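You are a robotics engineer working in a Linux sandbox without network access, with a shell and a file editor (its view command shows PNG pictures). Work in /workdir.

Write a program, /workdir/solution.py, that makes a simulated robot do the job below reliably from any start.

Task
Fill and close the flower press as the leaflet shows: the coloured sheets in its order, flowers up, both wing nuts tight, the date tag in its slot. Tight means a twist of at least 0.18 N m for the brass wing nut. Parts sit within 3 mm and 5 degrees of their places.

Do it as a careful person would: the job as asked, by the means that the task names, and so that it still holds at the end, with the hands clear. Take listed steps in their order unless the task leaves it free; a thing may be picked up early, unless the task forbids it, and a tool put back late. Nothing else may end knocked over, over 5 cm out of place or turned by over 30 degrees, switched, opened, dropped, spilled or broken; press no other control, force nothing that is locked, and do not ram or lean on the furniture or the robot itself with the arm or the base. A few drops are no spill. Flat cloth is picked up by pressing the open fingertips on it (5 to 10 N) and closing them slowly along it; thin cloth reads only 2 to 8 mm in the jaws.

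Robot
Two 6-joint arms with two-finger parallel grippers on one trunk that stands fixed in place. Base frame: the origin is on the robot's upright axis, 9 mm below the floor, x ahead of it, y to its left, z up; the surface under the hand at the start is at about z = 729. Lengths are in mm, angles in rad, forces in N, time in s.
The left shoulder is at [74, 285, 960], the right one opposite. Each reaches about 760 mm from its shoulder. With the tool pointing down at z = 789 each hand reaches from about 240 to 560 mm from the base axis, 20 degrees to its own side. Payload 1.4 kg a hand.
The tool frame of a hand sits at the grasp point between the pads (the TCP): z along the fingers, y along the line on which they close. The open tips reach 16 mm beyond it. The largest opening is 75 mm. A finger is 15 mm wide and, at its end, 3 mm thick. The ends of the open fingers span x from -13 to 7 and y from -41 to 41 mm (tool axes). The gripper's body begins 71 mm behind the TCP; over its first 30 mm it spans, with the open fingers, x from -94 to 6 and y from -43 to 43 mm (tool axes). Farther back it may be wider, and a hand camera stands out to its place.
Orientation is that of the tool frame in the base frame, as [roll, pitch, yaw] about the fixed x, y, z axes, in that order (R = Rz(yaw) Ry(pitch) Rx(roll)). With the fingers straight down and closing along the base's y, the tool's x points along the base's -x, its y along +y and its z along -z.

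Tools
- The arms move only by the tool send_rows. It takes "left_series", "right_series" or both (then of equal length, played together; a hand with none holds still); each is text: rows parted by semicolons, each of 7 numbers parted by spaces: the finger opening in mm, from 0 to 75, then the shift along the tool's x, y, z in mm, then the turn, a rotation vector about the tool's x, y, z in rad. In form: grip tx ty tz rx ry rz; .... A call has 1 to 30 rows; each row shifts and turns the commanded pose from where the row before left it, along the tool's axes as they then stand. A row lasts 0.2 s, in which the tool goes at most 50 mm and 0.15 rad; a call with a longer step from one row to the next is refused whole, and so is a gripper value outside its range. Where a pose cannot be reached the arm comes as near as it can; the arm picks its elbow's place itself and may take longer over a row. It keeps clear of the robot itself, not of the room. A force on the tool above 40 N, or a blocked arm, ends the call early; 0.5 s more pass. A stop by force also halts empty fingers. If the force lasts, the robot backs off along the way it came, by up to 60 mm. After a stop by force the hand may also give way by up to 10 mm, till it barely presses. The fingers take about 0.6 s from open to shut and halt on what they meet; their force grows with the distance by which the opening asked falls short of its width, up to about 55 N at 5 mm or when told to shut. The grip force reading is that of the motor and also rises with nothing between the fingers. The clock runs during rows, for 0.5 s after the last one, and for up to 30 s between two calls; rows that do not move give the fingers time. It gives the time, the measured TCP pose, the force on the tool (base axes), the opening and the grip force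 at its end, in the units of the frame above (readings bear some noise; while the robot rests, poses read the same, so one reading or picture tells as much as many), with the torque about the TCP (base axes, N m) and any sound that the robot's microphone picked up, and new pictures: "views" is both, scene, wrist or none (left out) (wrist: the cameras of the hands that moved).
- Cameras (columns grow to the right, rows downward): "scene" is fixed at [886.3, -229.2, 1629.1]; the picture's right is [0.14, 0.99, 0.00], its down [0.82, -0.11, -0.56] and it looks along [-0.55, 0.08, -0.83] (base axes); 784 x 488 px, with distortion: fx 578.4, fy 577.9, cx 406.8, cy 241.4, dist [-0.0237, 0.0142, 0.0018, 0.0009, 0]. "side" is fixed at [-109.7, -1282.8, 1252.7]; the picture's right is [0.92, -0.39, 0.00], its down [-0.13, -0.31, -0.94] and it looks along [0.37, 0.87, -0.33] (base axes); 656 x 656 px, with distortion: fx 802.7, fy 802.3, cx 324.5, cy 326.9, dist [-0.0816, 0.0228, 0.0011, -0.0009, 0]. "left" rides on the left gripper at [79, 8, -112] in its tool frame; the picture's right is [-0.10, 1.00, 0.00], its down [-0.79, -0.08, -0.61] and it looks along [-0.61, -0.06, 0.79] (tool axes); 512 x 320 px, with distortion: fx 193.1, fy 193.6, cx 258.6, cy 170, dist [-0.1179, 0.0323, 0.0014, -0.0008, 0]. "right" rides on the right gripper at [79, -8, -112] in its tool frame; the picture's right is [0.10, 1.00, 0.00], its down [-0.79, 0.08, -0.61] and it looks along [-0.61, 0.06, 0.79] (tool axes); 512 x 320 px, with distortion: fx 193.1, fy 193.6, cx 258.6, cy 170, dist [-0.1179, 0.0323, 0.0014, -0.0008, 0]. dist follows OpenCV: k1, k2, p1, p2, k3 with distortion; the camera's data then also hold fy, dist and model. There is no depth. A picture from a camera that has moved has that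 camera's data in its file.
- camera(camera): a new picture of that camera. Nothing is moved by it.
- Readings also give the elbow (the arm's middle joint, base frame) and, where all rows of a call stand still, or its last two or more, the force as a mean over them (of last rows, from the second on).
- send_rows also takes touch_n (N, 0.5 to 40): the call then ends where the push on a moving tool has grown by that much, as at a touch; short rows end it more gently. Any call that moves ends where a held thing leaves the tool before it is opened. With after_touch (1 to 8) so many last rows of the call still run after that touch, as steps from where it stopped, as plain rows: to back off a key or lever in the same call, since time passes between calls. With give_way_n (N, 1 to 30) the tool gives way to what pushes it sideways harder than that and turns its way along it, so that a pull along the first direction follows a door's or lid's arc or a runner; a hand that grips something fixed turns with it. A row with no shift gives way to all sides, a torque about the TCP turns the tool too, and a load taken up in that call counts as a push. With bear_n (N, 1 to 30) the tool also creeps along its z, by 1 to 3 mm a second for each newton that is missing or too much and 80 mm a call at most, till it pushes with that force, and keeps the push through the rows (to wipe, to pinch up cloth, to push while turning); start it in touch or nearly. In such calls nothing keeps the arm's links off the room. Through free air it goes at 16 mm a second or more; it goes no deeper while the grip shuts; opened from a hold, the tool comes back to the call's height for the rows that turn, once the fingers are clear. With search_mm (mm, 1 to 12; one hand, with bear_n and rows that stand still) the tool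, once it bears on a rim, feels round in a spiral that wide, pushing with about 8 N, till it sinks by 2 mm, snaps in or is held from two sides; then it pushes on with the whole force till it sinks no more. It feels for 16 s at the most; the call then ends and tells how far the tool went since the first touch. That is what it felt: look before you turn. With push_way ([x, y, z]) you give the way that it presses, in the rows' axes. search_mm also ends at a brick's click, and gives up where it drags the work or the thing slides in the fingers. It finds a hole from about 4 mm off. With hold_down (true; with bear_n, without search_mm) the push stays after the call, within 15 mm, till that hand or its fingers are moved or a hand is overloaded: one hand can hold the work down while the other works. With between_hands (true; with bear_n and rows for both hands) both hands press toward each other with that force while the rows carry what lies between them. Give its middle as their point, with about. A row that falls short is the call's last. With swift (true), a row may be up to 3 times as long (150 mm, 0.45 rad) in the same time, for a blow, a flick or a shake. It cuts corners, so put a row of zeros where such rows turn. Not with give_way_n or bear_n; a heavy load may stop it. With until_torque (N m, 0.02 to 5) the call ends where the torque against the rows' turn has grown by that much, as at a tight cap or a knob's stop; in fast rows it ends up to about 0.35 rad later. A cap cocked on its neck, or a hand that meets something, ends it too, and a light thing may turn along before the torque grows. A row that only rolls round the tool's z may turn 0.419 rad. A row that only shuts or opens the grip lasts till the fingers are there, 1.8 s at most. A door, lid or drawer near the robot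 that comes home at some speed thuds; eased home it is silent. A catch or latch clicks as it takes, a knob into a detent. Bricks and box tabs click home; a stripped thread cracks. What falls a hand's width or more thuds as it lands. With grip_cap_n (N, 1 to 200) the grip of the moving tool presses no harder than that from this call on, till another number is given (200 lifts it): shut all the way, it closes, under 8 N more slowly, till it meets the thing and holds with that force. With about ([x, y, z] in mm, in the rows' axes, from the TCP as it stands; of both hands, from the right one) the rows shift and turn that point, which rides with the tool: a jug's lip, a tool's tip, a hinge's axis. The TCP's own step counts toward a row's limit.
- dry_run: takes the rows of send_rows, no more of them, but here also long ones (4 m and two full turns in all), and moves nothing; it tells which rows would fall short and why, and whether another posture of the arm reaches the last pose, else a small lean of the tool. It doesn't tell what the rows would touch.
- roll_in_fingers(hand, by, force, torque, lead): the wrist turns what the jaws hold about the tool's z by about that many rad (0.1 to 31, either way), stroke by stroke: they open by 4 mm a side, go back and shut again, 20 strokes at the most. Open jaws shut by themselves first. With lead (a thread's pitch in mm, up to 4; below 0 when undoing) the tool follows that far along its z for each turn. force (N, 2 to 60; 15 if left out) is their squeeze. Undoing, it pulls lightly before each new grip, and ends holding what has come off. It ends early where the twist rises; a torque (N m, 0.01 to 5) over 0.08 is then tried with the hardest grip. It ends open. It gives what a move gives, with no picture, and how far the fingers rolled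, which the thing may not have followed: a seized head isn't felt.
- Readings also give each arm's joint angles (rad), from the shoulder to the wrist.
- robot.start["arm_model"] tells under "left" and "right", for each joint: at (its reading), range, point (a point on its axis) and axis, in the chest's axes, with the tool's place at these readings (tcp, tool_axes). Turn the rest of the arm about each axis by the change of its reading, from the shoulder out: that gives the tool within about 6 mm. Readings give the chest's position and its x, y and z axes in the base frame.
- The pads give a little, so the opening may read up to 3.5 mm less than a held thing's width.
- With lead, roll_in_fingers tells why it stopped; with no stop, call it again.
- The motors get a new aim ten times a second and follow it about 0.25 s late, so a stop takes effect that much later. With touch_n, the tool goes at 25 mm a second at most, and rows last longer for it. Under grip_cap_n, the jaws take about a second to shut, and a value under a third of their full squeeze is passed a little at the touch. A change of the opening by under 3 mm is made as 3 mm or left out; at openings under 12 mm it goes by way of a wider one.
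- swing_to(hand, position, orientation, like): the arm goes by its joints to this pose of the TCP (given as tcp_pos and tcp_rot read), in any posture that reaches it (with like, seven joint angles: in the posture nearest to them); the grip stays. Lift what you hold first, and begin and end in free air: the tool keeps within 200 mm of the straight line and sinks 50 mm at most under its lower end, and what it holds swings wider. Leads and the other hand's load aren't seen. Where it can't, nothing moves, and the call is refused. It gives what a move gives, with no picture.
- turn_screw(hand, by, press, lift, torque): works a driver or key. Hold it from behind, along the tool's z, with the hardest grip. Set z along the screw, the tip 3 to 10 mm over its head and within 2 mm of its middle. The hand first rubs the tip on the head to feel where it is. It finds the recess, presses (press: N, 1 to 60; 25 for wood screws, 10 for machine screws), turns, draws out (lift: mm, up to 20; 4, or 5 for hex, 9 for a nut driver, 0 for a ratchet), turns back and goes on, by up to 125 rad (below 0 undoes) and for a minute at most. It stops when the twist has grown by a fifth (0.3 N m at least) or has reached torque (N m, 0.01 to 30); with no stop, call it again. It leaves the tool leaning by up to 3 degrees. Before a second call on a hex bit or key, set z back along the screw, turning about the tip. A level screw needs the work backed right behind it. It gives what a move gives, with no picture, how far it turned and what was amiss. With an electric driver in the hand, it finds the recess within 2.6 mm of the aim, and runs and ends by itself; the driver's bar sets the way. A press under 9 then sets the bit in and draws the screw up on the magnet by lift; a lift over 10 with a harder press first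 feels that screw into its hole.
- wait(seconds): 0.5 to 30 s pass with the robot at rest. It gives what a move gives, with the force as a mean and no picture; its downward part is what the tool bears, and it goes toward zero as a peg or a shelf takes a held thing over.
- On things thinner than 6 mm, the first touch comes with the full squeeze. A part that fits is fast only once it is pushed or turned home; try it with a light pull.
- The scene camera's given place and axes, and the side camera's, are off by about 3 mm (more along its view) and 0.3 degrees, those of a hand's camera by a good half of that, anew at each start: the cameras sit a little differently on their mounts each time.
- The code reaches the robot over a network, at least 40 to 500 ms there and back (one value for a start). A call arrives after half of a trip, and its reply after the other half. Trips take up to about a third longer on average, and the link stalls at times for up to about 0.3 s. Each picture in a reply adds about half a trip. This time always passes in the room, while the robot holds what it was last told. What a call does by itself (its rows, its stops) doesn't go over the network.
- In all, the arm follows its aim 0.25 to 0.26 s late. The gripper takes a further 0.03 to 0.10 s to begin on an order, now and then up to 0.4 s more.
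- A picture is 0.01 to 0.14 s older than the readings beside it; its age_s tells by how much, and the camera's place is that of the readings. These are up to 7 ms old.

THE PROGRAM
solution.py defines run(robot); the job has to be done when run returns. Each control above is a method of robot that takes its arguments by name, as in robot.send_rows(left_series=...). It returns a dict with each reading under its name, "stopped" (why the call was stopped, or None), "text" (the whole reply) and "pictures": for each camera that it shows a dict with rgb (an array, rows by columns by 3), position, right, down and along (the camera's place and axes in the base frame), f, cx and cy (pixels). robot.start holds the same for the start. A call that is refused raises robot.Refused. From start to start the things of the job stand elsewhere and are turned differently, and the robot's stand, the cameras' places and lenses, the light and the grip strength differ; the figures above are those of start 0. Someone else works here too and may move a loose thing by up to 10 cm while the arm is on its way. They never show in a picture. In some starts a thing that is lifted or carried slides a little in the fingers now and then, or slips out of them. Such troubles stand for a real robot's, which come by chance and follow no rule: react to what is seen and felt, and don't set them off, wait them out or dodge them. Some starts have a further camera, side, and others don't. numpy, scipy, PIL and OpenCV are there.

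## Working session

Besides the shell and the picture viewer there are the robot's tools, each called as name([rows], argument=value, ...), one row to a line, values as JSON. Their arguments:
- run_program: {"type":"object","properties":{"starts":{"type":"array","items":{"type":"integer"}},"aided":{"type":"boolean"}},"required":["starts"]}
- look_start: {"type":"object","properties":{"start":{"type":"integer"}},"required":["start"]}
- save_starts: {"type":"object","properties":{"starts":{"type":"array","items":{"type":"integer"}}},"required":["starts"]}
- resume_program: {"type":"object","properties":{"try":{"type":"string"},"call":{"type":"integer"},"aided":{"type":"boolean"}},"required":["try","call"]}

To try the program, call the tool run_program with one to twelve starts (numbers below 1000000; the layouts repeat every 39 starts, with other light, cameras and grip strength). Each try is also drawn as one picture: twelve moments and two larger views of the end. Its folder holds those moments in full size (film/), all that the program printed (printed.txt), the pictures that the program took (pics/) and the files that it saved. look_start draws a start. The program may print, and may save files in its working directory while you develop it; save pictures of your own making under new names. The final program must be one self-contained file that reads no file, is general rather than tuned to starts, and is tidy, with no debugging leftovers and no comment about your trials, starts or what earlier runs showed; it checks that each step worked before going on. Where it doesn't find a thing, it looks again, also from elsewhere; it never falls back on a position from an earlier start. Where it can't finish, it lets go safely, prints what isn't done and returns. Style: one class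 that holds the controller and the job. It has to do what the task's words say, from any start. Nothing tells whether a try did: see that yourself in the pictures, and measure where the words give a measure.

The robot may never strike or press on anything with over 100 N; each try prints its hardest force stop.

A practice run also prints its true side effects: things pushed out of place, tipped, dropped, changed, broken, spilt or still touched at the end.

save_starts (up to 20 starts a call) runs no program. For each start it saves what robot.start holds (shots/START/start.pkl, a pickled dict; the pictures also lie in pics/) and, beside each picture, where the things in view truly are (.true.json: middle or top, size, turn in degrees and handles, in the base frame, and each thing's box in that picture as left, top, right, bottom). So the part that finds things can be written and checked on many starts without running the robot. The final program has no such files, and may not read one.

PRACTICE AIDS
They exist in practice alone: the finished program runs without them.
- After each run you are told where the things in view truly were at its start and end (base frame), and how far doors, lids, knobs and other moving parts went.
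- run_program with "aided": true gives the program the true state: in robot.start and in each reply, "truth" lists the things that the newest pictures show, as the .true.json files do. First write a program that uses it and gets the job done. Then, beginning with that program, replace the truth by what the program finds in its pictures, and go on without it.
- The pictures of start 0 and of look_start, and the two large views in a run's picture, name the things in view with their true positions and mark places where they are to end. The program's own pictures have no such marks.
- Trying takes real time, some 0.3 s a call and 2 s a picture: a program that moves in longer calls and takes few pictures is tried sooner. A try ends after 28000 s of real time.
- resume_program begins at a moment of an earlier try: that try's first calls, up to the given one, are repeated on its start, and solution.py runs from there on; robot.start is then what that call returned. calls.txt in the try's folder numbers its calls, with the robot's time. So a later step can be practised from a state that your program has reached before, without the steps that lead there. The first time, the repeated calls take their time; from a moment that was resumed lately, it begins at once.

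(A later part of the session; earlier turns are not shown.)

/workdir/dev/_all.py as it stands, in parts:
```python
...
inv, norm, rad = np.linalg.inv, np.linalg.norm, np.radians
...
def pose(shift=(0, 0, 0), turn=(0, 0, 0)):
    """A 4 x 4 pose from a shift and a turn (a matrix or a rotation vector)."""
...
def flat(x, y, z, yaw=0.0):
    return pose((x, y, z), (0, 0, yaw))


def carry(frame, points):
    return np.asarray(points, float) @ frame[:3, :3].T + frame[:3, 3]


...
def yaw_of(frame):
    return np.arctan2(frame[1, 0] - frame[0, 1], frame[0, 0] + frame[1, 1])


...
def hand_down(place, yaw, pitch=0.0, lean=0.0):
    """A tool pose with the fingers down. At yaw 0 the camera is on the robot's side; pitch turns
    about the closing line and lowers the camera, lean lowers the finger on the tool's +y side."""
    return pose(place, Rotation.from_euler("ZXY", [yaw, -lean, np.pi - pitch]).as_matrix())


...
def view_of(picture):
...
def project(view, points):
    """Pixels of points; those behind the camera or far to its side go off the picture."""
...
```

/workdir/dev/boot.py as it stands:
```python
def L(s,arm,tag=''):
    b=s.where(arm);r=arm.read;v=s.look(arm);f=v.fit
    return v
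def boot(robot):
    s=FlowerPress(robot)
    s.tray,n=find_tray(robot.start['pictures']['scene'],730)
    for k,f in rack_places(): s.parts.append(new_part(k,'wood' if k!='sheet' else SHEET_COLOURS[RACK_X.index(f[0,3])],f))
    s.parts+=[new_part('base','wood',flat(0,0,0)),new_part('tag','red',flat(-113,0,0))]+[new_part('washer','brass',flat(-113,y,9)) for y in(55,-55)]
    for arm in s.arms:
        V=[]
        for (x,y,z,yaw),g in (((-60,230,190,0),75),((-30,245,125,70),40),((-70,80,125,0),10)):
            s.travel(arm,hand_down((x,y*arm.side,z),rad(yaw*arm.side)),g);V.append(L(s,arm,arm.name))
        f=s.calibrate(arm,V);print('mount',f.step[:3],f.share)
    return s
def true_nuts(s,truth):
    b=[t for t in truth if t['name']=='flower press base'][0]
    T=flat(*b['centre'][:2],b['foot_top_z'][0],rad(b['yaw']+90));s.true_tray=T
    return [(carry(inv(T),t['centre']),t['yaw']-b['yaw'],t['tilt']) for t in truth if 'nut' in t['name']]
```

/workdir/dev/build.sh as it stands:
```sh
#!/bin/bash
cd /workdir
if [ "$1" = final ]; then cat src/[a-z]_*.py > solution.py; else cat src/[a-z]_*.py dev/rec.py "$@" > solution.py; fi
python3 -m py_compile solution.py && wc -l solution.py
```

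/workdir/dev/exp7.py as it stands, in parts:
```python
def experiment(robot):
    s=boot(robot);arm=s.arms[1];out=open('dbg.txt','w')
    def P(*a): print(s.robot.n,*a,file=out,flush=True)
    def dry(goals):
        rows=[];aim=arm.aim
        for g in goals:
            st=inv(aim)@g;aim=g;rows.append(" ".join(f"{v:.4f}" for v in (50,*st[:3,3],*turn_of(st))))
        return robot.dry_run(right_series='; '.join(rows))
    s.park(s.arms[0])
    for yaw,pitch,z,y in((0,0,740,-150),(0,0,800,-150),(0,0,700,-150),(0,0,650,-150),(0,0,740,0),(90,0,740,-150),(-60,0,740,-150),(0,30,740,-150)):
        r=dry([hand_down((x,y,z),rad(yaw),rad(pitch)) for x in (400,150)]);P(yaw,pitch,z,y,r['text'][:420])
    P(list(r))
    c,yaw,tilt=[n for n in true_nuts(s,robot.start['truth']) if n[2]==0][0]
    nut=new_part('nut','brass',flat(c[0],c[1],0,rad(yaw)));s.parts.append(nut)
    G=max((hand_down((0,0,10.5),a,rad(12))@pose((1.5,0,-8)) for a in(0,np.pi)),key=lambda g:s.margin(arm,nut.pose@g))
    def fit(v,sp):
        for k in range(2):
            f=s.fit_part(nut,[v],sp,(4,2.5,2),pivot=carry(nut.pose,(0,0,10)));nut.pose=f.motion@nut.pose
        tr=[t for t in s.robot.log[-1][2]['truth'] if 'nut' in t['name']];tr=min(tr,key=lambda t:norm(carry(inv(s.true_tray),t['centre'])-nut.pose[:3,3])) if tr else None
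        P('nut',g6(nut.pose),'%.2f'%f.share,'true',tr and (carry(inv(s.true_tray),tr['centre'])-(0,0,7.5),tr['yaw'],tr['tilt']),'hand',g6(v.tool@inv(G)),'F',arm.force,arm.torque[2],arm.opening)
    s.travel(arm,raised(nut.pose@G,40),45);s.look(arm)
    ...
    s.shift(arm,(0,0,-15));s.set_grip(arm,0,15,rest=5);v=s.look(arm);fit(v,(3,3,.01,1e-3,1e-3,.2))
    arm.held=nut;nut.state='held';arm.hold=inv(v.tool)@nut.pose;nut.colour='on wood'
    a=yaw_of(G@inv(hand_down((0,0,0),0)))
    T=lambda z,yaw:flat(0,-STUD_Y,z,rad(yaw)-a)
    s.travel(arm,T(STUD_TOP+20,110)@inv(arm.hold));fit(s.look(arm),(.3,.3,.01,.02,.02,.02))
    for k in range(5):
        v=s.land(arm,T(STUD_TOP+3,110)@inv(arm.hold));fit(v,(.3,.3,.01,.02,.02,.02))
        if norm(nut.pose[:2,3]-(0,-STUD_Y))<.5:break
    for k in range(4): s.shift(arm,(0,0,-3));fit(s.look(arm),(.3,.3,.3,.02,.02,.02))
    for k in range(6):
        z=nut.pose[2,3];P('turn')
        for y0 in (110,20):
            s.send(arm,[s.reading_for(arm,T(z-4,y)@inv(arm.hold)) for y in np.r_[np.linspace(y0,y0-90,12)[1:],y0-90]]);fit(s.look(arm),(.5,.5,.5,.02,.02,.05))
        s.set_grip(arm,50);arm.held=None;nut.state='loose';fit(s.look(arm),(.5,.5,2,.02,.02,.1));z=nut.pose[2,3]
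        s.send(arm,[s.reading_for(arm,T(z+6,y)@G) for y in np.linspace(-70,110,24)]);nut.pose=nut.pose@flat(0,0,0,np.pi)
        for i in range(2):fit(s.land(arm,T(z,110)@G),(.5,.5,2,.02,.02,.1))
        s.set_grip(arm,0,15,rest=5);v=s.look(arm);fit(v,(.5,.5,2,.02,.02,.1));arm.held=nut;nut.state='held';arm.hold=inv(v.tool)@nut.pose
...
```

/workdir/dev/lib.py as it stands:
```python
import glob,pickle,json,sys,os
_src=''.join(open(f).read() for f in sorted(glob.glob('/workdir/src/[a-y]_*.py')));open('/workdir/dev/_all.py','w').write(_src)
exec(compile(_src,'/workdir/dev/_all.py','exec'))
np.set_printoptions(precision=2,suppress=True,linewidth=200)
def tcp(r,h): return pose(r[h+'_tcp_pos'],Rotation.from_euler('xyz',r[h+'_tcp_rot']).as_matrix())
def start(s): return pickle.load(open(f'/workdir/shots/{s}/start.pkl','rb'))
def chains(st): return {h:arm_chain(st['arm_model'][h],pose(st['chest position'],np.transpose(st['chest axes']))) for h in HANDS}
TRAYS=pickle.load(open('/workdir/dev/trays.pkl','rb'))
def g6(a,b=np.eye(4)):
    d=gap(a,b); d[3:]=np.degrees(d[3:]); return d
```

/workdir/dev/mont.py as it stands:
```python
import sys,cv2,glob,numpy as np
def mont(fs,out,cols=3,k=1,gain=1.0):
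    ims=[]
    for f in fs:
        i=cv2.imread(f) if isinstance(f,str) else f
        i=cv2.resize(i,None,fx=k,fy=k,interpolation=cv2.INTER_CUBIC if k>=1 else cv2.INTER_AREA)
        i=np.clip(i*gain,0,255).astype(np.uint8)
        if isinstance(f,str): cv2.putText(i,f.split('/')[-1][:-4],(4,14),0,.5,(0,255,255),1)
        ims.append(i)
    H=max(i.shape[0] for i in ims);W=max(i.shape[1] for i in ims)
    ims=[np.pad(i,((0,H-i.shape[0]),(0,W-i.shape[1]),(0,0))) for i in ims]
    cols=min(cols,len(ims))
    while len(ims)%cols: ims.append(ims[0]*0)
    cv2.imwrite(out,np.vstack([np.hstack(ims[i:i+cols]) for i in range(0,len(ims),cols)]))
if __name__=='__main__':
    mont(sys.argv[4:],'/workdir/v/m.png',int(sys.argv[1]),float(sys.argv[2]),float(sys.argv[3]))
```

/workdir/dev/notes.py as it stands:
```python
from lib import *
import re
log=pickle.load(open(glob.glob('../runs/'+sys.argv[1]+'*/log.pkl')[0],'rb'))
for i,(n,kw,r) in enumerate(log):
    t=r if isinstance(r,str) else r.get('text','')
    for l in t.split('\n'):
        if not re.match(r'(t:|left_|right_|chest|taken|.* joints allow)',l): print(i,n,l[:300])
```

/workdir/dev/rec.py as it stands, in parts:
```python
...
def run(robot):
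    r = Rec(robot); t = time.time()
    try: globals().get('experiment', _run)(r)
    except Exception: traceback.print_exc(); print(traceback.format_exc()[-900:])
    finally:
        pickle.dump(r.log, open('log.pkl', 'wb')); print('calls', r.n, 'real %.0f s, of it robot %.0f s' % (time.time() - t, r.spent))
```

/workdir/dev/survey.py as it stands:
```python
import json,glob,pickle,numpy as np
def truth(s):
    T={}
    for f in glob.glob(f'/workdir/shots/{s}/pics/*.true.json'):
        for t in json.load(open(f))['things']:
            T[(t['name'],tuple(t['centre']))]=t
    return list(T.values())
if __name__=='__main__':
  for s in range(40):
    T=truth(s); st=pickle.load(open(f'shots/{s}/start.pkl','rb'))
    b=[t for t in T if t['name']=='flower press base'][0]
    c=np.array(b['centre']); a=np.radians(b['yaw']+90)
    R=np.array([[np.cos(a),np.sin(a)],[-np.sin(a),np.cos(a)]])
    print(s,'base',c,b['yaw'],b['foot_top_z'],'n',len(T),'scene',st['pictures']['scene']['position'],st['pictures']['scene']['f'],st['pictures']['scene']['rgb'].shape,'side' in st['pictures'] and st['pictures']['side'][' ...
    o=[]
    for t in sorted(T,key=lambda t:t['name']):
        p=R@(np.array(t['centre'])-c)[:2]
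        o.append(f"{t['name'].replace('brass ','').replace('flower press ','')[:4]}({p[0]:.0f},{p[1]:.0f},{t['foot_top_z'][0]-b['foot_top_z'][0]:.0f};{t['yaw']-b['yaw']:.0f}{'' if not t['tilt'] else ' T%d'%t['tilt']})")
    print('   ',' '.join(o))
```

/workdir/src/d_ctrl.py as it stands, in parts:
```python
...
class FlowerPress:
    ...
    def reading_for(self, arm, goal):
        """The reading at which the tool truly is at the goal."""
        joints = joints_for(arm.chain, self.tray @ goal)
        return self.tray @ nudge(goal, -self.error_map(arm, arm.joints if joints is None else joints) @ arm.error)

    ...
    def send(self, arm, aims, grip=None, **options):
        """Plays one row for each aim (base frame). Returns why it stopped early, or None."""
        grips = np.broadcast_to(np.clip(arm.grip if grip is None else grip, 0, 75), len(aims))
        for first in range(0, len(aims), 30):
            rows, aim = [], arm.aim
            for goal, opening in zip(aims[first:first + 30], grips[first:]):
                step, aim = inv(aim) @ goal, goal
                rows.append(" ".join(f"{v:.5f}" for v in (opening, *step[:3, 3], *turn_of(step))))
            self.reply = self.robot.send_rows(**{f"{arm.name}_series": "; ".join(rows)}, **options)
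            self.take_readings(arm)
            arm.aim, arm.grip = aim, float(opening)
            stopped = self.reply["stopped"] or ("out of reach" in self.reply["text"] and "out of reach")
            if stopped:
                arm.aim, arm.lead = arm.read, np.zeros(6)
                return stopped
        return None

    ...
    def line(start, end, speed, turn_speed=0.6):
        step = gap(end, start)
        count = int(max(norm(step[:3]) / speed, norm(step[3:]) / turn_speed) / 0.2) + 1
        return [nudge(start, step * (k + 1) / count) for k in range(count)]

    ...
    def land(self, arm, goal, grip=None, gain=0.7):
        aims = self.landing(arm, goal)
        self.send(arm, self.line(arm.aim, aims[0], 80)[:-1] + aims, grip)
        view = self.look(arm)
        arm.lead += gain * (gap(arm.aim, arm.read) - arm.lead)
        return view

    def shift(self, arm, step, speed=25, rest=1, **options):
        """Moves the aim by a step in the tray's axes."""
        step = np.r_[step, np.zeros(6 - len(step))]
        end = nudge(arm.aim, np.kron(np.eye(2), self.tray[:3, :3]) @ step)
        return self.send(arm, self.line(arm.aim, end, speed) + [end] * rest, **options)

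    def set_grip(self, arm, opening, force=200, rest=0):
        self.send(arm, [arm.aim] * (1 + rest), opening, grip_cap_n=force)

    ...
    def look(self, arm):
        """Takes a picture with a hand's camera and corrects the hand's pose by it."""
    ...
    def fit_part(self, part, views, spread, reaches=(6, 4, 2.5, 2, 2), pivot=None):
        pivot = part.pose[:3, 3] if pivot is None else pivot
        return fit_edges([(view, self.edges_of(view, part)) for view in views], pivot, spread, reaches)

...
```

```bash
cd /workdir && cat runs/010*/dbg.txt | sed 's/  */ /g; s/array//; s/\[ /[/g' | head -50; cd dev; python3 notes.py 010 | grep -v dry_run
```

```text
16 0 0 740 -150 right hand would fall short: row 2 (row 2: the arm would meet the robot's body; short by 113.0 mm and 0.0 rad; no clear posture reaches the last pose from here; it does with the tool turned by [0.0, 0.524, 0.0] rad about the base axes)
17 0 0 800 -150 right hand would fall short: row 2 (row 2: the arm would meet the robot's body; short by 20.0 mm and 0.0 rad; no clear posture reaches the last pose from here)
18 0 0 700 -150 right hand would fall short: row 2 (row 2: the arm would meet the robot's body; short by 116.0 mm and 0.0 rad; no clear posture reaches the last pose from here)
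19 0 0 650 -150 right hand would fall short: row 2 (row 2: the arm would meet the robot's body; short by 11.0 mm and 0.0 rad; no clear posture reaches the last pose from here)
20 0 0 740 0 right hand would fall short: row 2 (row 2: the arm would meet the robot's body; short by 113.0 mm and 0.0 rad; no clear posture reaches the last pose from here; it does with the tool turned by [0.0, 0.524, 0.0] rad about the base axes)
21 90 0 740 -150 right hand would fall short: row 2 (row 2: the arm would meet the robot's body; short by 57.0 mm and 0.0 rad; no clear posture reaches the last pose from here)
22 -60 0 740 -150 right hand would fall short: row 2 (row 2: the arm would meet the robot's body; short by 79.0 mm and 0.0 rad; no clear posture reaches the last pose from here)
23 0 30 740 -150 right hand would fall short: row 2 (row 2: the arm would meet the robot's body; short by 163.0 mm and 0.0 rad; no clear posture reaches the last pose from here)
23 ['stopped', 'text', 'right hand would fall short', 'truth', 'pictures']
27 nut [-154.15 -92.95 -0. 0. 0. -98.37] 1.00 true (([-153.28, -94.15, 0.5 ]), 169.0, 0) hand [-153.72 -95.29 15.04 -0.21 -0.7 -98.6 ] F [-0.7 0.3 2.5] -0.03 44.9
29 nut [-154.28 -92.87 -0. 0.01 0. -99.74] 0.98 true (([-153.28, -94.15, 0.5 ]), 169.0, 0) hand [-153.96 -93.74 15.13 -0.05 0.09 -98.09] F [-1.4 -0.1 1.2] -0.01 44.9
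32 nut [-154.11 -92.73 -0. 0.01 0. -98.8 ] 1.00 true (([-153.28, -94.15, 0.5 ]), 169.0, 1) hand [-154.44 -94. -1. -0.23 0.09 -98.09] F [1.1 1.9 1.5] -0.03 30.0
34 nut [1.38 -78.85 95.83 0.86 0.46 -70.66] 0.98 true (([2.19, -80. , 96.5 ]), -163.0, 1) hand [1.86 -80.3 94.84 -0.17 -0.26 -69.79] F [-0.2 -0.4 1. ] -0.05 30.0
36 nut [-1.53 -76.59 78.03 0.98 0.65 -69.75] 0.83 true (([-0.96, -77.16, 78.5 ]), -162.0, 1) hand [-1.04 -77.97 77.03 0.02 -0.05 -68.86] F [-0.6 0.2 2. ] -0.05 30.0
38 nut [-0.32 -77.29 76.74 0.77 0.59 -70.18] 0.80 true (([1.09, -78.05, 76.5 ]), -162.0, 1) hand [0.13 -78.66 75.74 -0.25 0.09 -69.4 ] F [0.4 0.4 1.2] -0.04 30.0
40 nut [0.05 -78.15 77.55 1.04 0.53 -69.84] 0.76 true (([1.14, -79.05, 77.5 ]), -162.0, 1) hand [0.52 -79.55 76.55 -0.01 -0.03 -69.05] F [-0.2 0.5 1.1] -0.05 30.0
42 nut [0.12 -78.19 74.8 0.9 0.48 -69.83] 0.76 true (([1.14, -79.05, 75.5 ]), -162.0, 1) hand [0.58 -79.53 73.81 -0.02 -0.03 -69.05] F [-0.6 0.2 1.7] -0.04 30.0
44 nut [0.06 -78.16 71.39 0.81 0.54 -69.93] 0.68 true (([1.14, -79.05, 71.5 ]), -162.0, 1) hand [0.49 -79.49 70.43 -0.01 0.01 -69.04] F [-1. 0. 2.2] -0.02 30.0
46 nut [-0.11 -78.08 68.42 0.75 0.35 -69.72] 0.63 true (([1.14, -79.05, 68.5 ]), -162.0, 1) hand [0.32 -79.38 67.43 -0.01 0.09 -69.02] F [-1.2 0.8 2.6] -0.02 30.0
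48 nut [-0.25 -77.97 64.59 0.88 0.68 -69.9 ] 0.75 true (([1.14, -79.05, 64.5 ]), -162.0, 1) hand [0.17 -79.35 63.6 -0.04 0.15 -69.01] F [-2.4 -0.5 1.4] 0.0 30.0
48 turn
50 nut [0.86 -77.77 61.41 0.63 0.16 -156.33] 0.67 true (([0.14, -79.1 , 62.5 ]), 111.0, 0) hand [-1.36 -78.66 59.46 -0.46 0.57 -157.98] F [0.5 0.9 0.8] 0.07 30.0
52 nut [1.17 -79.45 61.4 -0.32 0.81 113.73] 0.97 true (([2.14, -79. , 62.5 ]), 21.0, 0) hand [0.37 -77.24 59.7 0.12 -0.56 111.67] F [-3.4 -2. -0.3] 0.05 30.0
54 nut [1.12 -79.61 61.01 -0.83 0.95 112.32] 0.98 true (([1.14, -79.05, 62.5 ]), 21.0, 0) hand [0.62 -77.2 59.64 0.15 -0.57 111.2 ] F [-0.2 0.3 0.2] 0.03 50.2
57 nut [0.93 -78.7 62.87 0.39 -0.12 -66.56] 0.76 true (([1.14, -79.05, 62.5 ]), 21.0, 0) hand [0.5 -78.22 60.07 0.01 0.09 -70.05] F [-0.4 0.4 2.2] -0.04 50.2
59 nut [0.56 -78.15 62.29 1.07 0.52 -67.14] 0.82 true (([1.14, -79.05, 62.5 ]), 21.0, 0) hand [0.5 -77.43 61.13 0.11 0.03 -69.82] F [-0.1 -0.3 0.9] 0.01 50.2
61 nut [0.08 -78.28 62.73 1.12 0.85 -67.22] 0.71 true (([1.14, -79.05, 62.5 ]), 20.0, 0) hand [-0.11 -77.37 59.47 -0.05 0.22 -69.77] F [4.2 1.6 3. ] -0.03 29.8
61 turn
62 send_rows row 1 steps farther than a row can; nothing moved
```

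```bash
cd /workdir
python3 - <<'E'
p='/workdir/src/d_ctrl.py';t=open(p).read()
t=t.replace('''        grips = np.broadcast_to(np.clip(arm.grip if grip is None else grip, 0, 75), len(aims))
        for first in range(0, len(aims), 30):
            rows, aim = [], arm.aim
            for goal, opening in zip(aims[first:first + 30], grips[first:]):
''','''        grips = np.broadcast_to(np.clip(arm.grip if grip is None else grip, 0, 75), len(aims))
        steps = [(aim, opening) for start, end, opening in zip([arm.aim] + aims, aims, grips)
                 for aim in self.line(start, end, 245, 0.74)]
        for first in range(0, len(steps), 30):
            rows, aim = [], arm.aim
            for goal, opening in steps[first:first + 30]:
''')
open(p,'w').write(t)
p='/workdir/dev/rec.py';t=open(p).read()
t=t.replace("traceback.print_exc(); print(traceback.format_exc()[-900:])","print(traceback.format_exc()[-700:])")
open(p,'w').write(t)
p='/workdir/dev/exp7.py';t=open(p).read()
a=t.index('    for yaw,pitch,z,y in');b=t.index('    c,yaw,tilt=')
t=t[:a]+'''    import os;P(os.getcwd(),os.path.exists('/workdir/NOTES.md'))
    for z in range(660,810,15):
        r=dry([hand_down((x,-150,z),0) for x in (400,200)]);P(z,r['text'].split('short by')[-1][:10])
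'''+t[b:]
a=t.index('    for k in range(4): s.shift')
t=t[:a]+'''    for k in range(2): s.shift(arm,(0,0,-10));fit(s.look(arm),(.3,.3,.3,.02,.02,.02))
    for k in range(14):
        z=nut.pose[2,3]
        st=s.send(arm,[s.reading_for(arm,T(z-2,y)@inv(arm.hold)) for y in np.r_[np.linspace(110,-70,25)[1:],-70]],until_torque=.15);fit(s.look(arm),(.5,.5,.5,.02,.02,.05))
        if st:
            P(st,s.reply['text'][-300:])
            for i in range(6):
                s.shift(arm,(0,0,0,0,0,-.02),rest=2);fit(s.look(arm),(.5,.5,.5,.02,.02,.05))
            break
        s.set_grip(arm,50);arm.held=None;nut.state='loose';z=nut.pose[2,3]
        s.send(arm,[s.reading_for(arm,T(z+6,y)@G) for y in np.linspace(-70,110,24)]);nut.pose=nut.pose@flat(0,0,0,np.pi)
        s.land(arm,T(z,110)@G)
        s.set_grip(arm,0,15,rest=5);v=s.look(arm);f=s.fit_part(nut,[v],(.5,.5,2,.02,.02,.1));nut.pose=f.motion@nut.pose;arm.held=nut;nut.state='held';arm.hold=inv(v.tool)@nut.pose
'''
open(p,'w').write(t)
E
dev/build.sh dev/boot.py dev/exp7.py
```

```text
854 solution.py
```

run_program(starts=[9], aided=true)

```text
start 9: the program ran to its end; ended at 274 s after 152 calls; force stops 0; side effects: press nut is still touched; picture: runs/011_start9/film.png
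truly, at the start (base frame, mm): corrugated spacer middle [310.0, 235.0, 745.0], turned -93.0 degrees; daisy blotter sheet middle [467.0, -263.0, 744.0], turned -93.0 degrees; corrugated spacer middle [399.0, 231.0, 745.0], turned -93.0 degrees; violet blotter sheet middle [287.0, -255.0, 744.0], turned -93.0 degrees; corrugated spacer middle [489.0, 227.0, 745.0], turned -93.0 degrees; poppy blotter sheet middle [557.0, -267.0, 744.0], turned -93.0 degrees; corrugated spacer middle [579.0, 223.0, 745.0], turned -93.0 degrees; fern blotter sheet middle [377.0, -259.0, 744.0], turned -93.0 degrees; corrugated spacer middle [506.0, -19.0, 745.0], turned -93.0 degrees; flower press top middle [588.0, -23.0, 749.0], turned -93.0 degrees; brass washer middle [311.0, 45.0, 744.0], turned -93.0 degrees; brass washer middle [306.0, -65.0, 744.0], turned -93.0 degrees; date tag middle [308.0, -10.0, 758.0], turned -93.0 degrees; brass wing nut middle [236.0, 135.0, 730.0], turned 83.0 degrees; brass wing nut middle [263.0, -101.0, 741.0], turned 169.0 degrees; flower press base middle [421.0, -15.0, 770.0], turned -93.0 degrees
truly, at the end (base frame, mm): corrugated spacer middle [310.0, 235.0, 745.0], turned -93.0 degrees; daisy blotter sheet middle [467.0, -263.0, 744.0], turned -93.0 degrees; corrugated spacer middle [399.0, 231.0, 745.0], turned -93.0 degrees; violet blotter sheet middle [287.0, -255.0, 744.0], turned -93.0 degrees; corrugated spacer middle [489.0, 227.0, 745.0], turned -93.0 degrees; poppy blotter sheet middle [557.0, -267.0, 744.0], turned -93.0 degrees; corrugated spacer middle [579.0, 223.0, 745.0], turned -93.0 degrees; fern blotter sheet middle [377.0, -259.0, 744.0], turned -93.0 degrees; corrugated spacer middle [506.0, -19.0, 745.0], turned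 -93.0 degrees; flower press top middle [588.0, -23.0, 749.0], turned -93.0 degrees; brass washer middle [311.0, 45.0, 744.0], turned -93.0 degrees; brass washer middle [306.0, -65.0, 744.0], turned -93.0 degrees; date tag middle [308.0, -10.0, 758.0], turned -93.0 degrees; brass wing nut middle [236.0, 135.0, 730.0], turned 83.0 degrees; brass wing nut middle [417.0, -93.0, 798.0], turned -150.0 degrees; flower press base middle [421.0, -16.0, 771.0], turned -93.0 degrees
truly, parts that move: badge press ram slides from 0 (shut) to 52 (open) mm: -0 at the start, -0 to -0 on the way, -0 at the end
mount [ 0.6  -1.4  -1.78] 0.9601524358952773
mount [2.09 0.61 0.96] 0.9313972885504836
  STOP 139 stopped in row 25 (right hand): the torque grew by the amount asked; the commanded pose is now the measured one
calls 152 real 478 s, of it robot 474 s
```

```bash
cd /workdir && cat runs/011*/dbg.txt | sed 's/  */ /g; s/array//; s/\[ /[/g' | head -60; cd dev; python3 notes.py 011 | grep -v dry_run
```

```text
15 /workdir/runs/011_start9 True
16 660 53.0 mm a
17 675 66.0 mm a
18 690 66.0 mm a
19 705 66.0 mm a
20 720 66.0 mm a
21 735 66.0 mm a
22 750 55.0 mm a
23 765 every row 
24 780 every row 
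25 795 every row 
29 nut [-154.21 -93.01 -0. 0. 0. -98.93] 0.99 true (([-153.28, -94.15, 0.5 ]), 169.0, 0) hand [-154.31 -95.14 15.61 -0.1 -0.42 -98.09] F [-0.7 0.6 2.7] -0.03 44.9
31 nut [-154.19 -92.91 -0. 0.01 0. -98.88] 1.00 true (([-153.28, -94.15, 0.5 ]), 169.0, 0) hand [-153.73 -93.59 14.98 0.14 -0.15 -98.86] F [-1.2 0.1 1.3] -0.01 44.9
34 nut [-153.67 -92.35 -0. 0.01 0. -98.16] 1.00 true (([-152.28, -94.1 , 0.5 ]), 169.0, 0) hand [-153.7 -92.51 -1.3 -0.02 0.03 -98.93] F [-1.9 -0.9 0.5] -0.02 30.0
36 nut [1.67 -78.81 96.37 1.49 0.19 -70.99] 0.92 true (([2.19, -80. , 96.5 ]), -164.0, 0) hand [1.68 -79.16 95.06 -0.05 -0.27 -71.47] F [-0.2 -0.4 1. ] -0.05 30.0
38 nut [-1.28 -75.87 77.57 1.24 0.27 -69.63] 0.79 true (([-0.02, -76.11, 77.5 ]), -162.0, 0) hand [-1.18 -76.19 76.27 0.01 -0.06 -70.38] F [-1.1 -0.2 1.8] -0.05 30.0
40 nut [0.26 -77.37 76.82 1.06 0.25 -70.27] 0.76 true (([1.09, -78.05, 76.5 ]), -163.0, 0) hand [0.26 -77.63 75.51 -0.17 0.06 -70.91] F [0.4 0.4 1.2] -0.04 30.0
42 nut [-0.55 -78.42 76.9 1.3 0.48 -70.12] 0.73 true (([0.14, -79.1 , 76.5 ]), -163.0, 0) hand [-0.56 -78.68 75.59 0.07 0.14 -70.65] F [0.5 0.9 0.7] -0.05 30.0
44 nut [1.03 -77.8 77.2 1.16 0.52 -70.33] 0.73 true (([2.14, -79. , 77.5 ]), -163.0, 0) hand [1.05 -78.06 75.89 0.06 0.14 -70.82] F [-0.4 -0.6 2. ] -0.04 30.0
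46 nut [-0.52 -77.59 77.23 1.39 0.46 -70.13] 0.77 true (([0.09, -78.1 , 77.5 ]), -163.0, 0) hand [-0.52 -77.94 75.92 -0.01 0.18 -70.78] F [-0.2 1. 1.4] -0.05 30.0
48 nut [-0.56 -78.25 67.18 0.95 0.52 -70.08] 0.71 true (([0.14, -79.1 , 67.5 ]), -163.0, 0) hand [-0.52 -78.49 65.95 0.02 0.19 -70.73] F [-0.5 0.1 1.5] 0.0 30.0
50 nut [-0.46 -77.35 60.89 0.01 1.08 -71.18] 0.56 true (([0.14, -79.1 , 62.5 ]), -163.0, 0) hand [-0.49 -78.45 58.94 0.07 0.16 -70.71] F [-1.2 1.1 7.4] 0.01 30.2
52 nut [1.55 -80.54 60.16 -0.8 0.5 113.64] 1.00 true (([1.14, -79.05, 62.5 ]), 21.0, 0) hand [0.62 -78.27 56.88 0.31 -0.31 110.18] F [-4.2 -3. -0.8] 0.05 30.0
60 nut [-0.3 -77.18 63.43 -1.11 0.65 114.62] 1.00 true (([1.14, -79.05, 61.5 ]), -158.0, 0) hand [0.37 -78.19 56.62 -0.17 -0.31 111.09] F [-4.3 -1. 0.1] 0.03 29.8
68 nut [0.62 -79.8 60.27 -0.76 0.29 111.37] 0.98 true (([1.14, -79.05, 61.5 ]), 18.0, 0) hand [0.52 -79.57 60.77 -1. 0.23 107.01] F [-3.7 -1.6 1.2] 0.09 29.6
76 nut [-0.04 -77.84 61.67 -0.99 -0.05 112.13] 0.95 true (([1.14, -79.05, 60.5 ]), -161.0, 0) hand [0.99 -80.1 57.95 -0.61 0.24 111.14] F [-3.9 -1.7 -0.3] 0.07 29.6
84 nut [0.04 -79.03 59.6 -0.84 0.45 112.28] 0.93 true (([0.09, -78.1 , 60.5 ]), 20.0, 0) hand [-0. -78.6 59.61 -0.83 -0.08 110.47] F [-3.3 -2.4 0.6] 0.04 29.8
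92 nut [-0.36 -78.03 60.28 -0.95 1.2 112.15] 0.92 true (([0.09, -78.1 , 59.5 ]), -160.0, 0) hand [0.04 -78.78 57.15 -0.51 -0.32 109.95] F [-2.7 -0.6 0.7] 0.09 29.8
100 nut [-0.34 -78.48 59.8 -0.96 1.24 111.72] 0.95 true (([0.14, -79.1 , 59.5 ]), 20.0, 0) hand [-0.33 -77.84 57.82 -0.87 -0.45 109.71] F [-4. -2.4 0.4] 0.05 29.8
108 nut [-0.39 -78.45 59.38 -1.16 0.92 111.05] 0.90 true (([0.14, -79.1 , 59.5 ]), -162.0, 0) hand [-0.22 -78.23 57.61 -0.79 -0.19 108.39] F [-3.1 -2.7 -0.4] 0.03 29.8
116 nut [-0.3 -78.71 58.34 -1.03 0.7 111.02] 0.92 true (([0.14, -79.1 , 58.5 ]), 18.0, 0) hand [-0.26 -78.17 56.73 -0.96 -0.53 109.87] F [-2.9 -2.1 0.4] 0.05 29.8
124 nut [-0.44 -78.38 58.13 -1.25 0. 112.09] 0.87 true (([0.14, -79.1 , 57.5 ]), -161.0, 0) hand [-0.54 -77.65 54.72 -0.76 -0.39 111. ] F [-3.4 -1.6 0.3] 0.08 30.0
132 nut [0.03 -78.92 56.94 -0.54 0.31 112.9 ] 0.90 true (([0.14, -79.1 , 57.5 ]), 20.0, 0) hand [-0.04 -78.06 55.78 -0.73 -1.11 110.63] F [-0.6 -0.7 0.4] 0.03 29.8
140 nut [0.19 -78.54 56.67 0.14 0.63 122.8 ] 0.95 true (([0.14, -79.1 , 56.5 ]), -150.0, 0) hand [0.62 -78.73 53.35 -0.61 -1.43 116.52] F [2.3 2.3 0.6] -0.19 29.6
140 stopped in row 25 (right hand): the torque grew by the amount asked; the commanded pose is now the measured one w: [226.1, -209.9, 1163.0]
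right joints allow a turn about the tool's z of: [0.349, -3.84]
chest position: [0.0, 0.1, 959.9]
chest axes: [[1.0, 0.0, 0.0], [0.0, 1.0, 0.0], [0.0, 0.0, 1.0]]
stopped in row 25 (right hand): the torque grew by the amount asked; the commanded pose is now the measured one
142 nut [0.3 -78.65 56.49 -0.29 0.64 122.29] 0.92 true (([0.14, -79.1 , 56.5 ]), -150.0, 0) hand [0.69 -78.7 53.25 -0.69 -1.58 117.2 ] F [3.4 2.3 1.8] -0.03 29.6
144 nut [0.25 -78.65 56.55 -0.13 0.61 122.15] 0.95 true (([0.14, -79.1 , 56.5 ]), -150.0, 0) hand [0.64 -78.71 53.29 -0.65 -1.56 117.19] F [-3.2 -1.4 -0.1] -0.01 29.6
146 nut [0.18 -78.74 56.58 -0.01 0.27 122.6 ] 0.95 true (([0.14, -79.1 , 56.5 ]), -150.0, 0) hand [0.63 -78.84 53.26 -0.67 -1.6 116.62] F [-0.8 -0.9 -0.2] 0.12 29.6
148 nut [0.04 -78.75 56.74 -0.23 0.75 122.31] 0.92 true (([0.14, -79.1 , 57.5 ]), -150.0, 0) hand [0.49 -78.84 53.5 -0.78 -1.64 115.39] F [-4.3 -2.2 1.1] 0.13 29.6
150 nut [0.02 -78.53 56.89 -0.21 0.13 122.42] 0.95 true (([0.09, -78.1 , 57.5 ]), -150.0, 0) hand [0.54 -78.85 53.7 -0.88 -1.67 114.23] F [-3.7 -2.8 0.5] 0.16 29.6
152 nut [0.04 -78.65 56.85 -0.26 0.72 122.3 ] 0.92 true (([0.09, -78.1 , 57.5 ]), -150.0, 0) hand [0.59 -79.04 53.74 -0.92 -1.71 113.07] F [-2. -2.1 0.4] 0.15 29.6
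139 send_rows stopped in row 25 (right hand): the torque grew by the amount asked; the commanded pose is now the measured one
```

```bash
cd /workdir && cat > dev/exp8.py <<'E'
def experiment(robot):
    r=robot.start
    def rd(r): return pose(r['right_tcp_pos'],Rotation.from_euler('xyz',r['right_tcp_rot']).as_matrix())
    r=robot.send_rows(right_series='0 0 0 0 0 0 0;0 0 0 0 0 0 0;0 0 0 0 0 0 0',grip_cap_n=200)
    ax=rd(r)[:3,:3].T@np.array([0,0,-1.])
    for k in range(16):
        r=robot.send_rows(right_series='0 0 0 0 %f %f %f;0 0 0 0 0 0 0;0 0 0 0 0 0 0;0 0 0 0 0 0 0'%tuple(ax*.03))
        print(k,'%.1f'%np.degrees(yaw_of(rd(r)@inv(hand_down((0,0,0),0)))),r['right_torque'],r['right_opening'],r['right_grasp_force'],[ (k,r[k]) for k in r if 'sound' in k or 'mean t' in k or 'reach' in k],r['text'].split('1.0]]')[-1][:80])
    robot.camera(camera='right')
E
dev/build.sh dev/exp8.py
```

```text
802 solution.py
```

resume_program(try="011_start9", call=139, aided=true)

```text
start 9: the program ran to its end; ended at 290 s after 18 calls; force stops 0; side effects: press nut is still touched; picture: runs/012_start9/film.png
truly, at the start (base frame, mm): corrugated spacer middle [310.0, 235.0, 745.0], turned -93.0 degrees; daisy blotter sheet middle [467.0, -263.0, 744.0], turned -93.0 degrees; corrugated spacer middle [399.0, 231.0, 745.0], turned -93.0 degrees; violet blotter sheet middle [287.0, -255.0, 744.0], turned -93.0 degrees; corrugated spacer middle [489.0, 227.0, 745.0], turned -93.0 degrees; poppy blotter sheet middle [557.0, -267.0, 744.0], turned -93.0 degrees; corrugated spacer middle [579.0, 223.0, 745.0], turned -93.0 degrees; fern blotter sheet middle [377.0, -259.0, 744.0], turned -93.0 degrees; corrugated spacer middle [506.0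, -19.0, 745.0], turned -93.0 degrees; flower press top middle [588.0, -23.0, 749.0], turned -93.0 degrees; brass washer middle [311.0, 45.0, 744.0], turned -93.0 degrees; brass washer middle [306.0, -65.0, 744.0], turned -93.0 degrees; date tag middle [308.0, -10.0, 758.0], turned -93.0 degrees; brass wing nut middle [236.0, 135.0, 730.0], turned 83.0 degrees; brass wing nut middle [263.0, -101.0, 741.0], turned 169.0 degrees; flower press base middle [421.0, -15.0, 770.0], turned -93.0 degrees
truly, at the end (base frame, mm): corrugated spacer middle [310.0, 235.0, 745.0], turned -93.0 degrees; daisy blotter sheet middle [467.0, -263.0, 744.0], turned -93.0 degrees; corrugated spacer middle [399.0, 231.0, 745.0], turned -93.0 degrees; violet blotter sheet middle [287.0, -255.0, 744.0], turned -93.0 degrees; corrugated spacer middle [489.0, 227.0, 745.0], turned -93.0 degrees; poppy blotter sheet middle [557.0, -267.0, 744.0], turned -93.0 degrees; corrugated spacer middle [579.0, 223.0, 745.0], turned -93.0 degrees; fern blotter sheet middle [377.0, -259.0, 744.0], turned -93.0 degrees; corrugated spacer middle [506.0, -19.0, 745.0], turned -93.0 degrees; flower press top middle [588.0, -23.0, 749.0], turned -93.0 degrees; brass washer middle [311.0, 45.0, 744.0], turned -93.0 degrees; brass washer middle [306.0, -65.0, 744.0], turned -93.0 degrees; date tag middle [308.0, -10.0, 758.0], turned -93.0 degrees; brass wing nut middle [236.0, 135.0, 730.0], turned 83.0 degrees; brass wing nut middle [417.0, -94.0, 798.0], turned -163.0 degrees; flower press base middle [421.0, -16.0, 770.0], turned -93.0 degrees
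truly, parts that move: badge press ram slides from 0 (shut) to 52 (open) mm: -0 at the start, -0 to -0 on the way, -0 at the end
0 -67.1 [0.0, -0.02, 0.04] 29.2 56.8 [] 
1 -67.6 [0.0, 0.0, 0.19] 29.2 56.6 [] 
2 -69.0 [-0.05, -0.01, 0.22] 29.2 57.2 [] 
3 -70.7 [-0.05, -0.03, 0.25] 29.2 56.8 [] 
4 -72.6 [-0.05, 0.07, 0.26] 29.2 56.7 [] 
5 -74.4 [-0.03, 0.03, 0.29] 29.2 56.5 [] 
6 -75.9 [-0.07, -0.04, 0.27] 29.2 56.6 [] 
7 -77.5 [-0.08, 0.08, 0.31] 29.2 56.3 [] 
8 -79.2 [-0.04, -0.05, 0.27] 29.2 57.3 [] 
9 -80.5 [0.02, -0.03, 0.39] 29.2 56.1 [] 
10 -82.0 [0.01, -0.03, 0.43] 29.2 56.8 [] 
11 -84.1 [0.0, -0.04, 0.36] 29.0 56.2 [] 
12 -86.1 [-0.02, -0.08, 0.32] 29.0 55.5 [] 
13 -87.3 [0.0, -0.13, 0.3] 29.0 55.3 [] 
14 -87.3 [0.0, -0.1, 0.27] 29.0 55.3 [] 
15 -87.6 [0.0, -0.07, 0.24] 29.0 55.2 [] 
calls 18 real 55 s, of it robot 55 s
```

```bash
cd /workdir
cd dev && cat > t1.py <<'E'
from lib import *
from survey import truth
o=[]
for s in range(39):
    T=TRAYS[s];o.append((T[0,3],'%d: %.0f,%.0f,%.0f '%(s,T[0,3],T[1,3],np.degrees(yaw_of(T)))+' '.join('(%.0f,%.0f y%.0f%s)'%(*t['centre'][:2],t['yaw'],' T%d'%t['tilt'] if t['tilt'] else '') for t in truth(s) if 'nut' in t['name'] and (t['centre'][0]<270 or t['tilt'] or t['centre'][0]>520))))
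print(' | '.join(x[1] for x in sorted(o)))
E
python3 t1.py; ls ../runs/011_start9/pics | grep png | head -20 | tr '\n' ' '; cat crop.py
```

```text
30: 348,-94,-4 (180,-210 y-33) (266,-92 y171) | 11: 355,-55,1  | 12: 359,-8,3 (193,-87 y-82) (191,97 y7) | 14: 371,53,2  | 17: 374,33,5 (199,74 y46) (232,122 y107) | 24: 394,57,5 (228,-26 y20) | 3: 398,-24,5 (214,-81 y49 T12) | 15: 403,-69,4  | 6: 407,-22,6 (189,123 y-178) (225,39 y-42) | 0: 409,-173,-4  | 23: 418,-156,-6  | 9: 421,-15,-3 (236,135 y83 T96) (263,-101 y169) | 8: 421,-51,4 (233,-135 y52 T119) | 28: 427,-182,-7 (247,-187 y-37) (245,-220 y0) | 34: 428,-6,5 (224,50 y57 T119) (246,-130 y51) | 33: 429,-31,2 (645,183 y97 T119) (248,-299 y87) | 7: 430,-94,5 (261,-181 y-175) | 37: 439,-21,-4 (262,-62 y85) | 27: 440,17,-1 (251,225 y74 T96) | 35: 440,-138,-7  | 38: 444,-1,0 (247,207 y-87 T119) (524,116 y17) | 20: 451,-74,-1  | 32: 453,1,-6  | 18: 462,-41,7  | 29: 464,-27,6 (551,-132 y20) (286,-197 y116 T96) | 19: 474,-127,1  | 31: 478,20,-2 (599,-111 y3) | 16: 479,59,7  | 21: 479,-139,-7  | 36: 479,-157,-7 (605,-47 y-32) | 22: 492,-69,-1 (305,89 y-169 T27) | 10: 500,-67,1  | 5: 501,-149,-6  | 1: 502,7,1 (316,13 y3 T50) | 25: 502,-177,-5 (328,54 y69 T119) | 2: 513,-53,1  | 13: 515,-20,4  | 26: 521,23,5  | 4: 529,16,0 (339,-123 y0 T21)
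000_left.png 000_right.png 000_scene.png 000_side.png 003_left.png 006_left.png 008_left.png 012_right.png 015_right.png 017_right.png 032_right.png 034_right.png 037_right.png 040_right.png 043_right.png 045_right.png 047_right.png 050_right.png 052_right.png 054_right.png import sys,cv2,numpy as np
from mont import mont
def crop(f,cx,cy,r,k):
    i=cv2.imread(f) if isinstance(f,str) else f
    cx,cy=int(cx),int(cy)
    i=np.pad(i,((r,r),(r,r),(0,0)))[cy:cy+2*r,cx:cx+2*r]
    return cv2.resize(i,None,fx=k,fy=k,interpolation=cv2.INTER_CUBIC)
```

```bash
cd /workdir/dev && python3 mont.py 2 1.5 1.8 ../runs/011_start9/pics/{017,034,045,055}*_right.png 2>/dev/null || python3 mont.py 2 1.5 1.8 ../runs/011_start9/pics/{017,034,045,054}*_right.png
```

```text
(no output)
```

View /workdir/v/m.png

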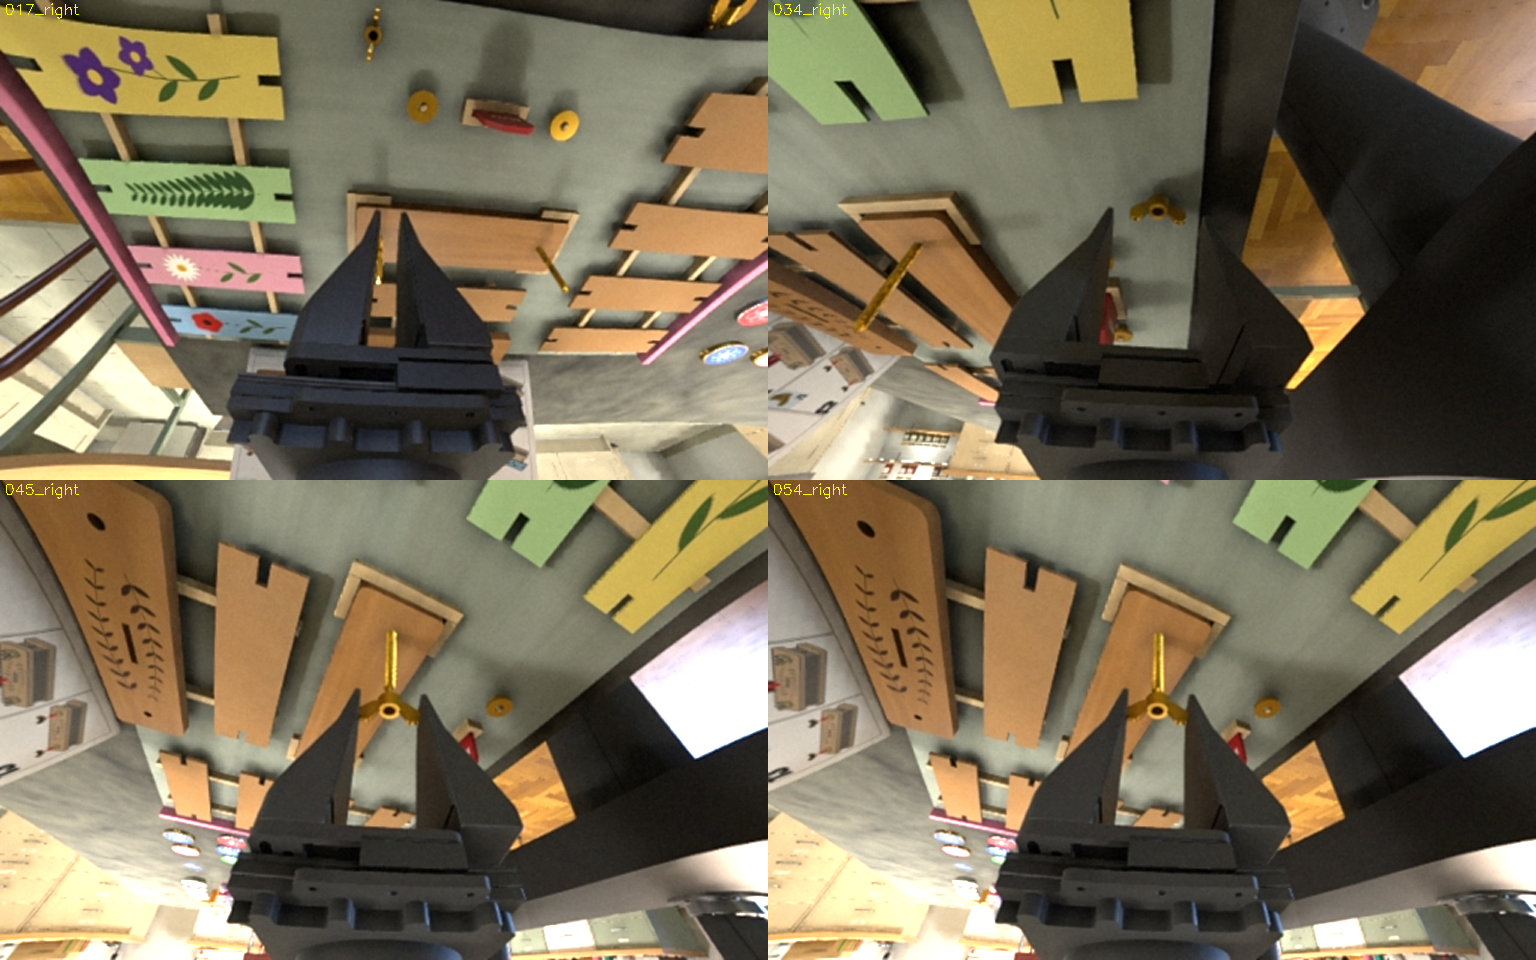

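```bash
cd /workdir/dev && cat > t1.py <<'E'
from lib import *
from mont import mont
ims=[]
def line(im,v,a,b,c=(0,255,255)):
    cv2.polylines(im,[project(v,np.linspace(a,b,12)).astype(np.int32)],False,c)
for s,cam in ((0,'side'),(33,'scene'),(25,'side'),(25,'scene')):
    st=start(s)
    if cam not in st['pictures']: s=28;st=start(s)
    v=view_of(st['pictures'][cam]);v.pose=inv(TRAYS[s])@v.pose;im=np.clip(v.rgb[...,::-1]*1.5,0,255).astype(np.uint8).copy()
    for z in(0,100,200,300): line(im,v,(-178,420,z),(200,420,z))
    for y in(-200,200): line(im,v,(235,y,-9),(235+200*.64,y,-9+200*.77),(0,0,255))
    line(im,v,(235,-200,-9),(235,200,-9),(0,0,255));ims.append(im[-560:-72] if cam=='side' else im)
mont(ims,'../v/m.png',2)
print([(s,carry(inv(TRAYS[s]),start(s)['left_tcp_pos']).round().astype(int).tolist()) for s in range(0,39,3)])
E
python3 t1.py
```

```text
[(0, [-151, 187, 254]), (3, [-29, 212, 218]), (6, [-79, 147, 261]), (9, [-120, 140, 219]), (12, [-15, 224, 218]), (15, [-70, 171, 220]), (18, [-78, 216, 219]), (21, [-257, 529, 218]), (24, [16, 189, 219]), (27, [-114, 202, 269]), (30, [-88, 129, 219]), (33, [-67, 208, 219]), (36, [-252, 541, 215])]
```

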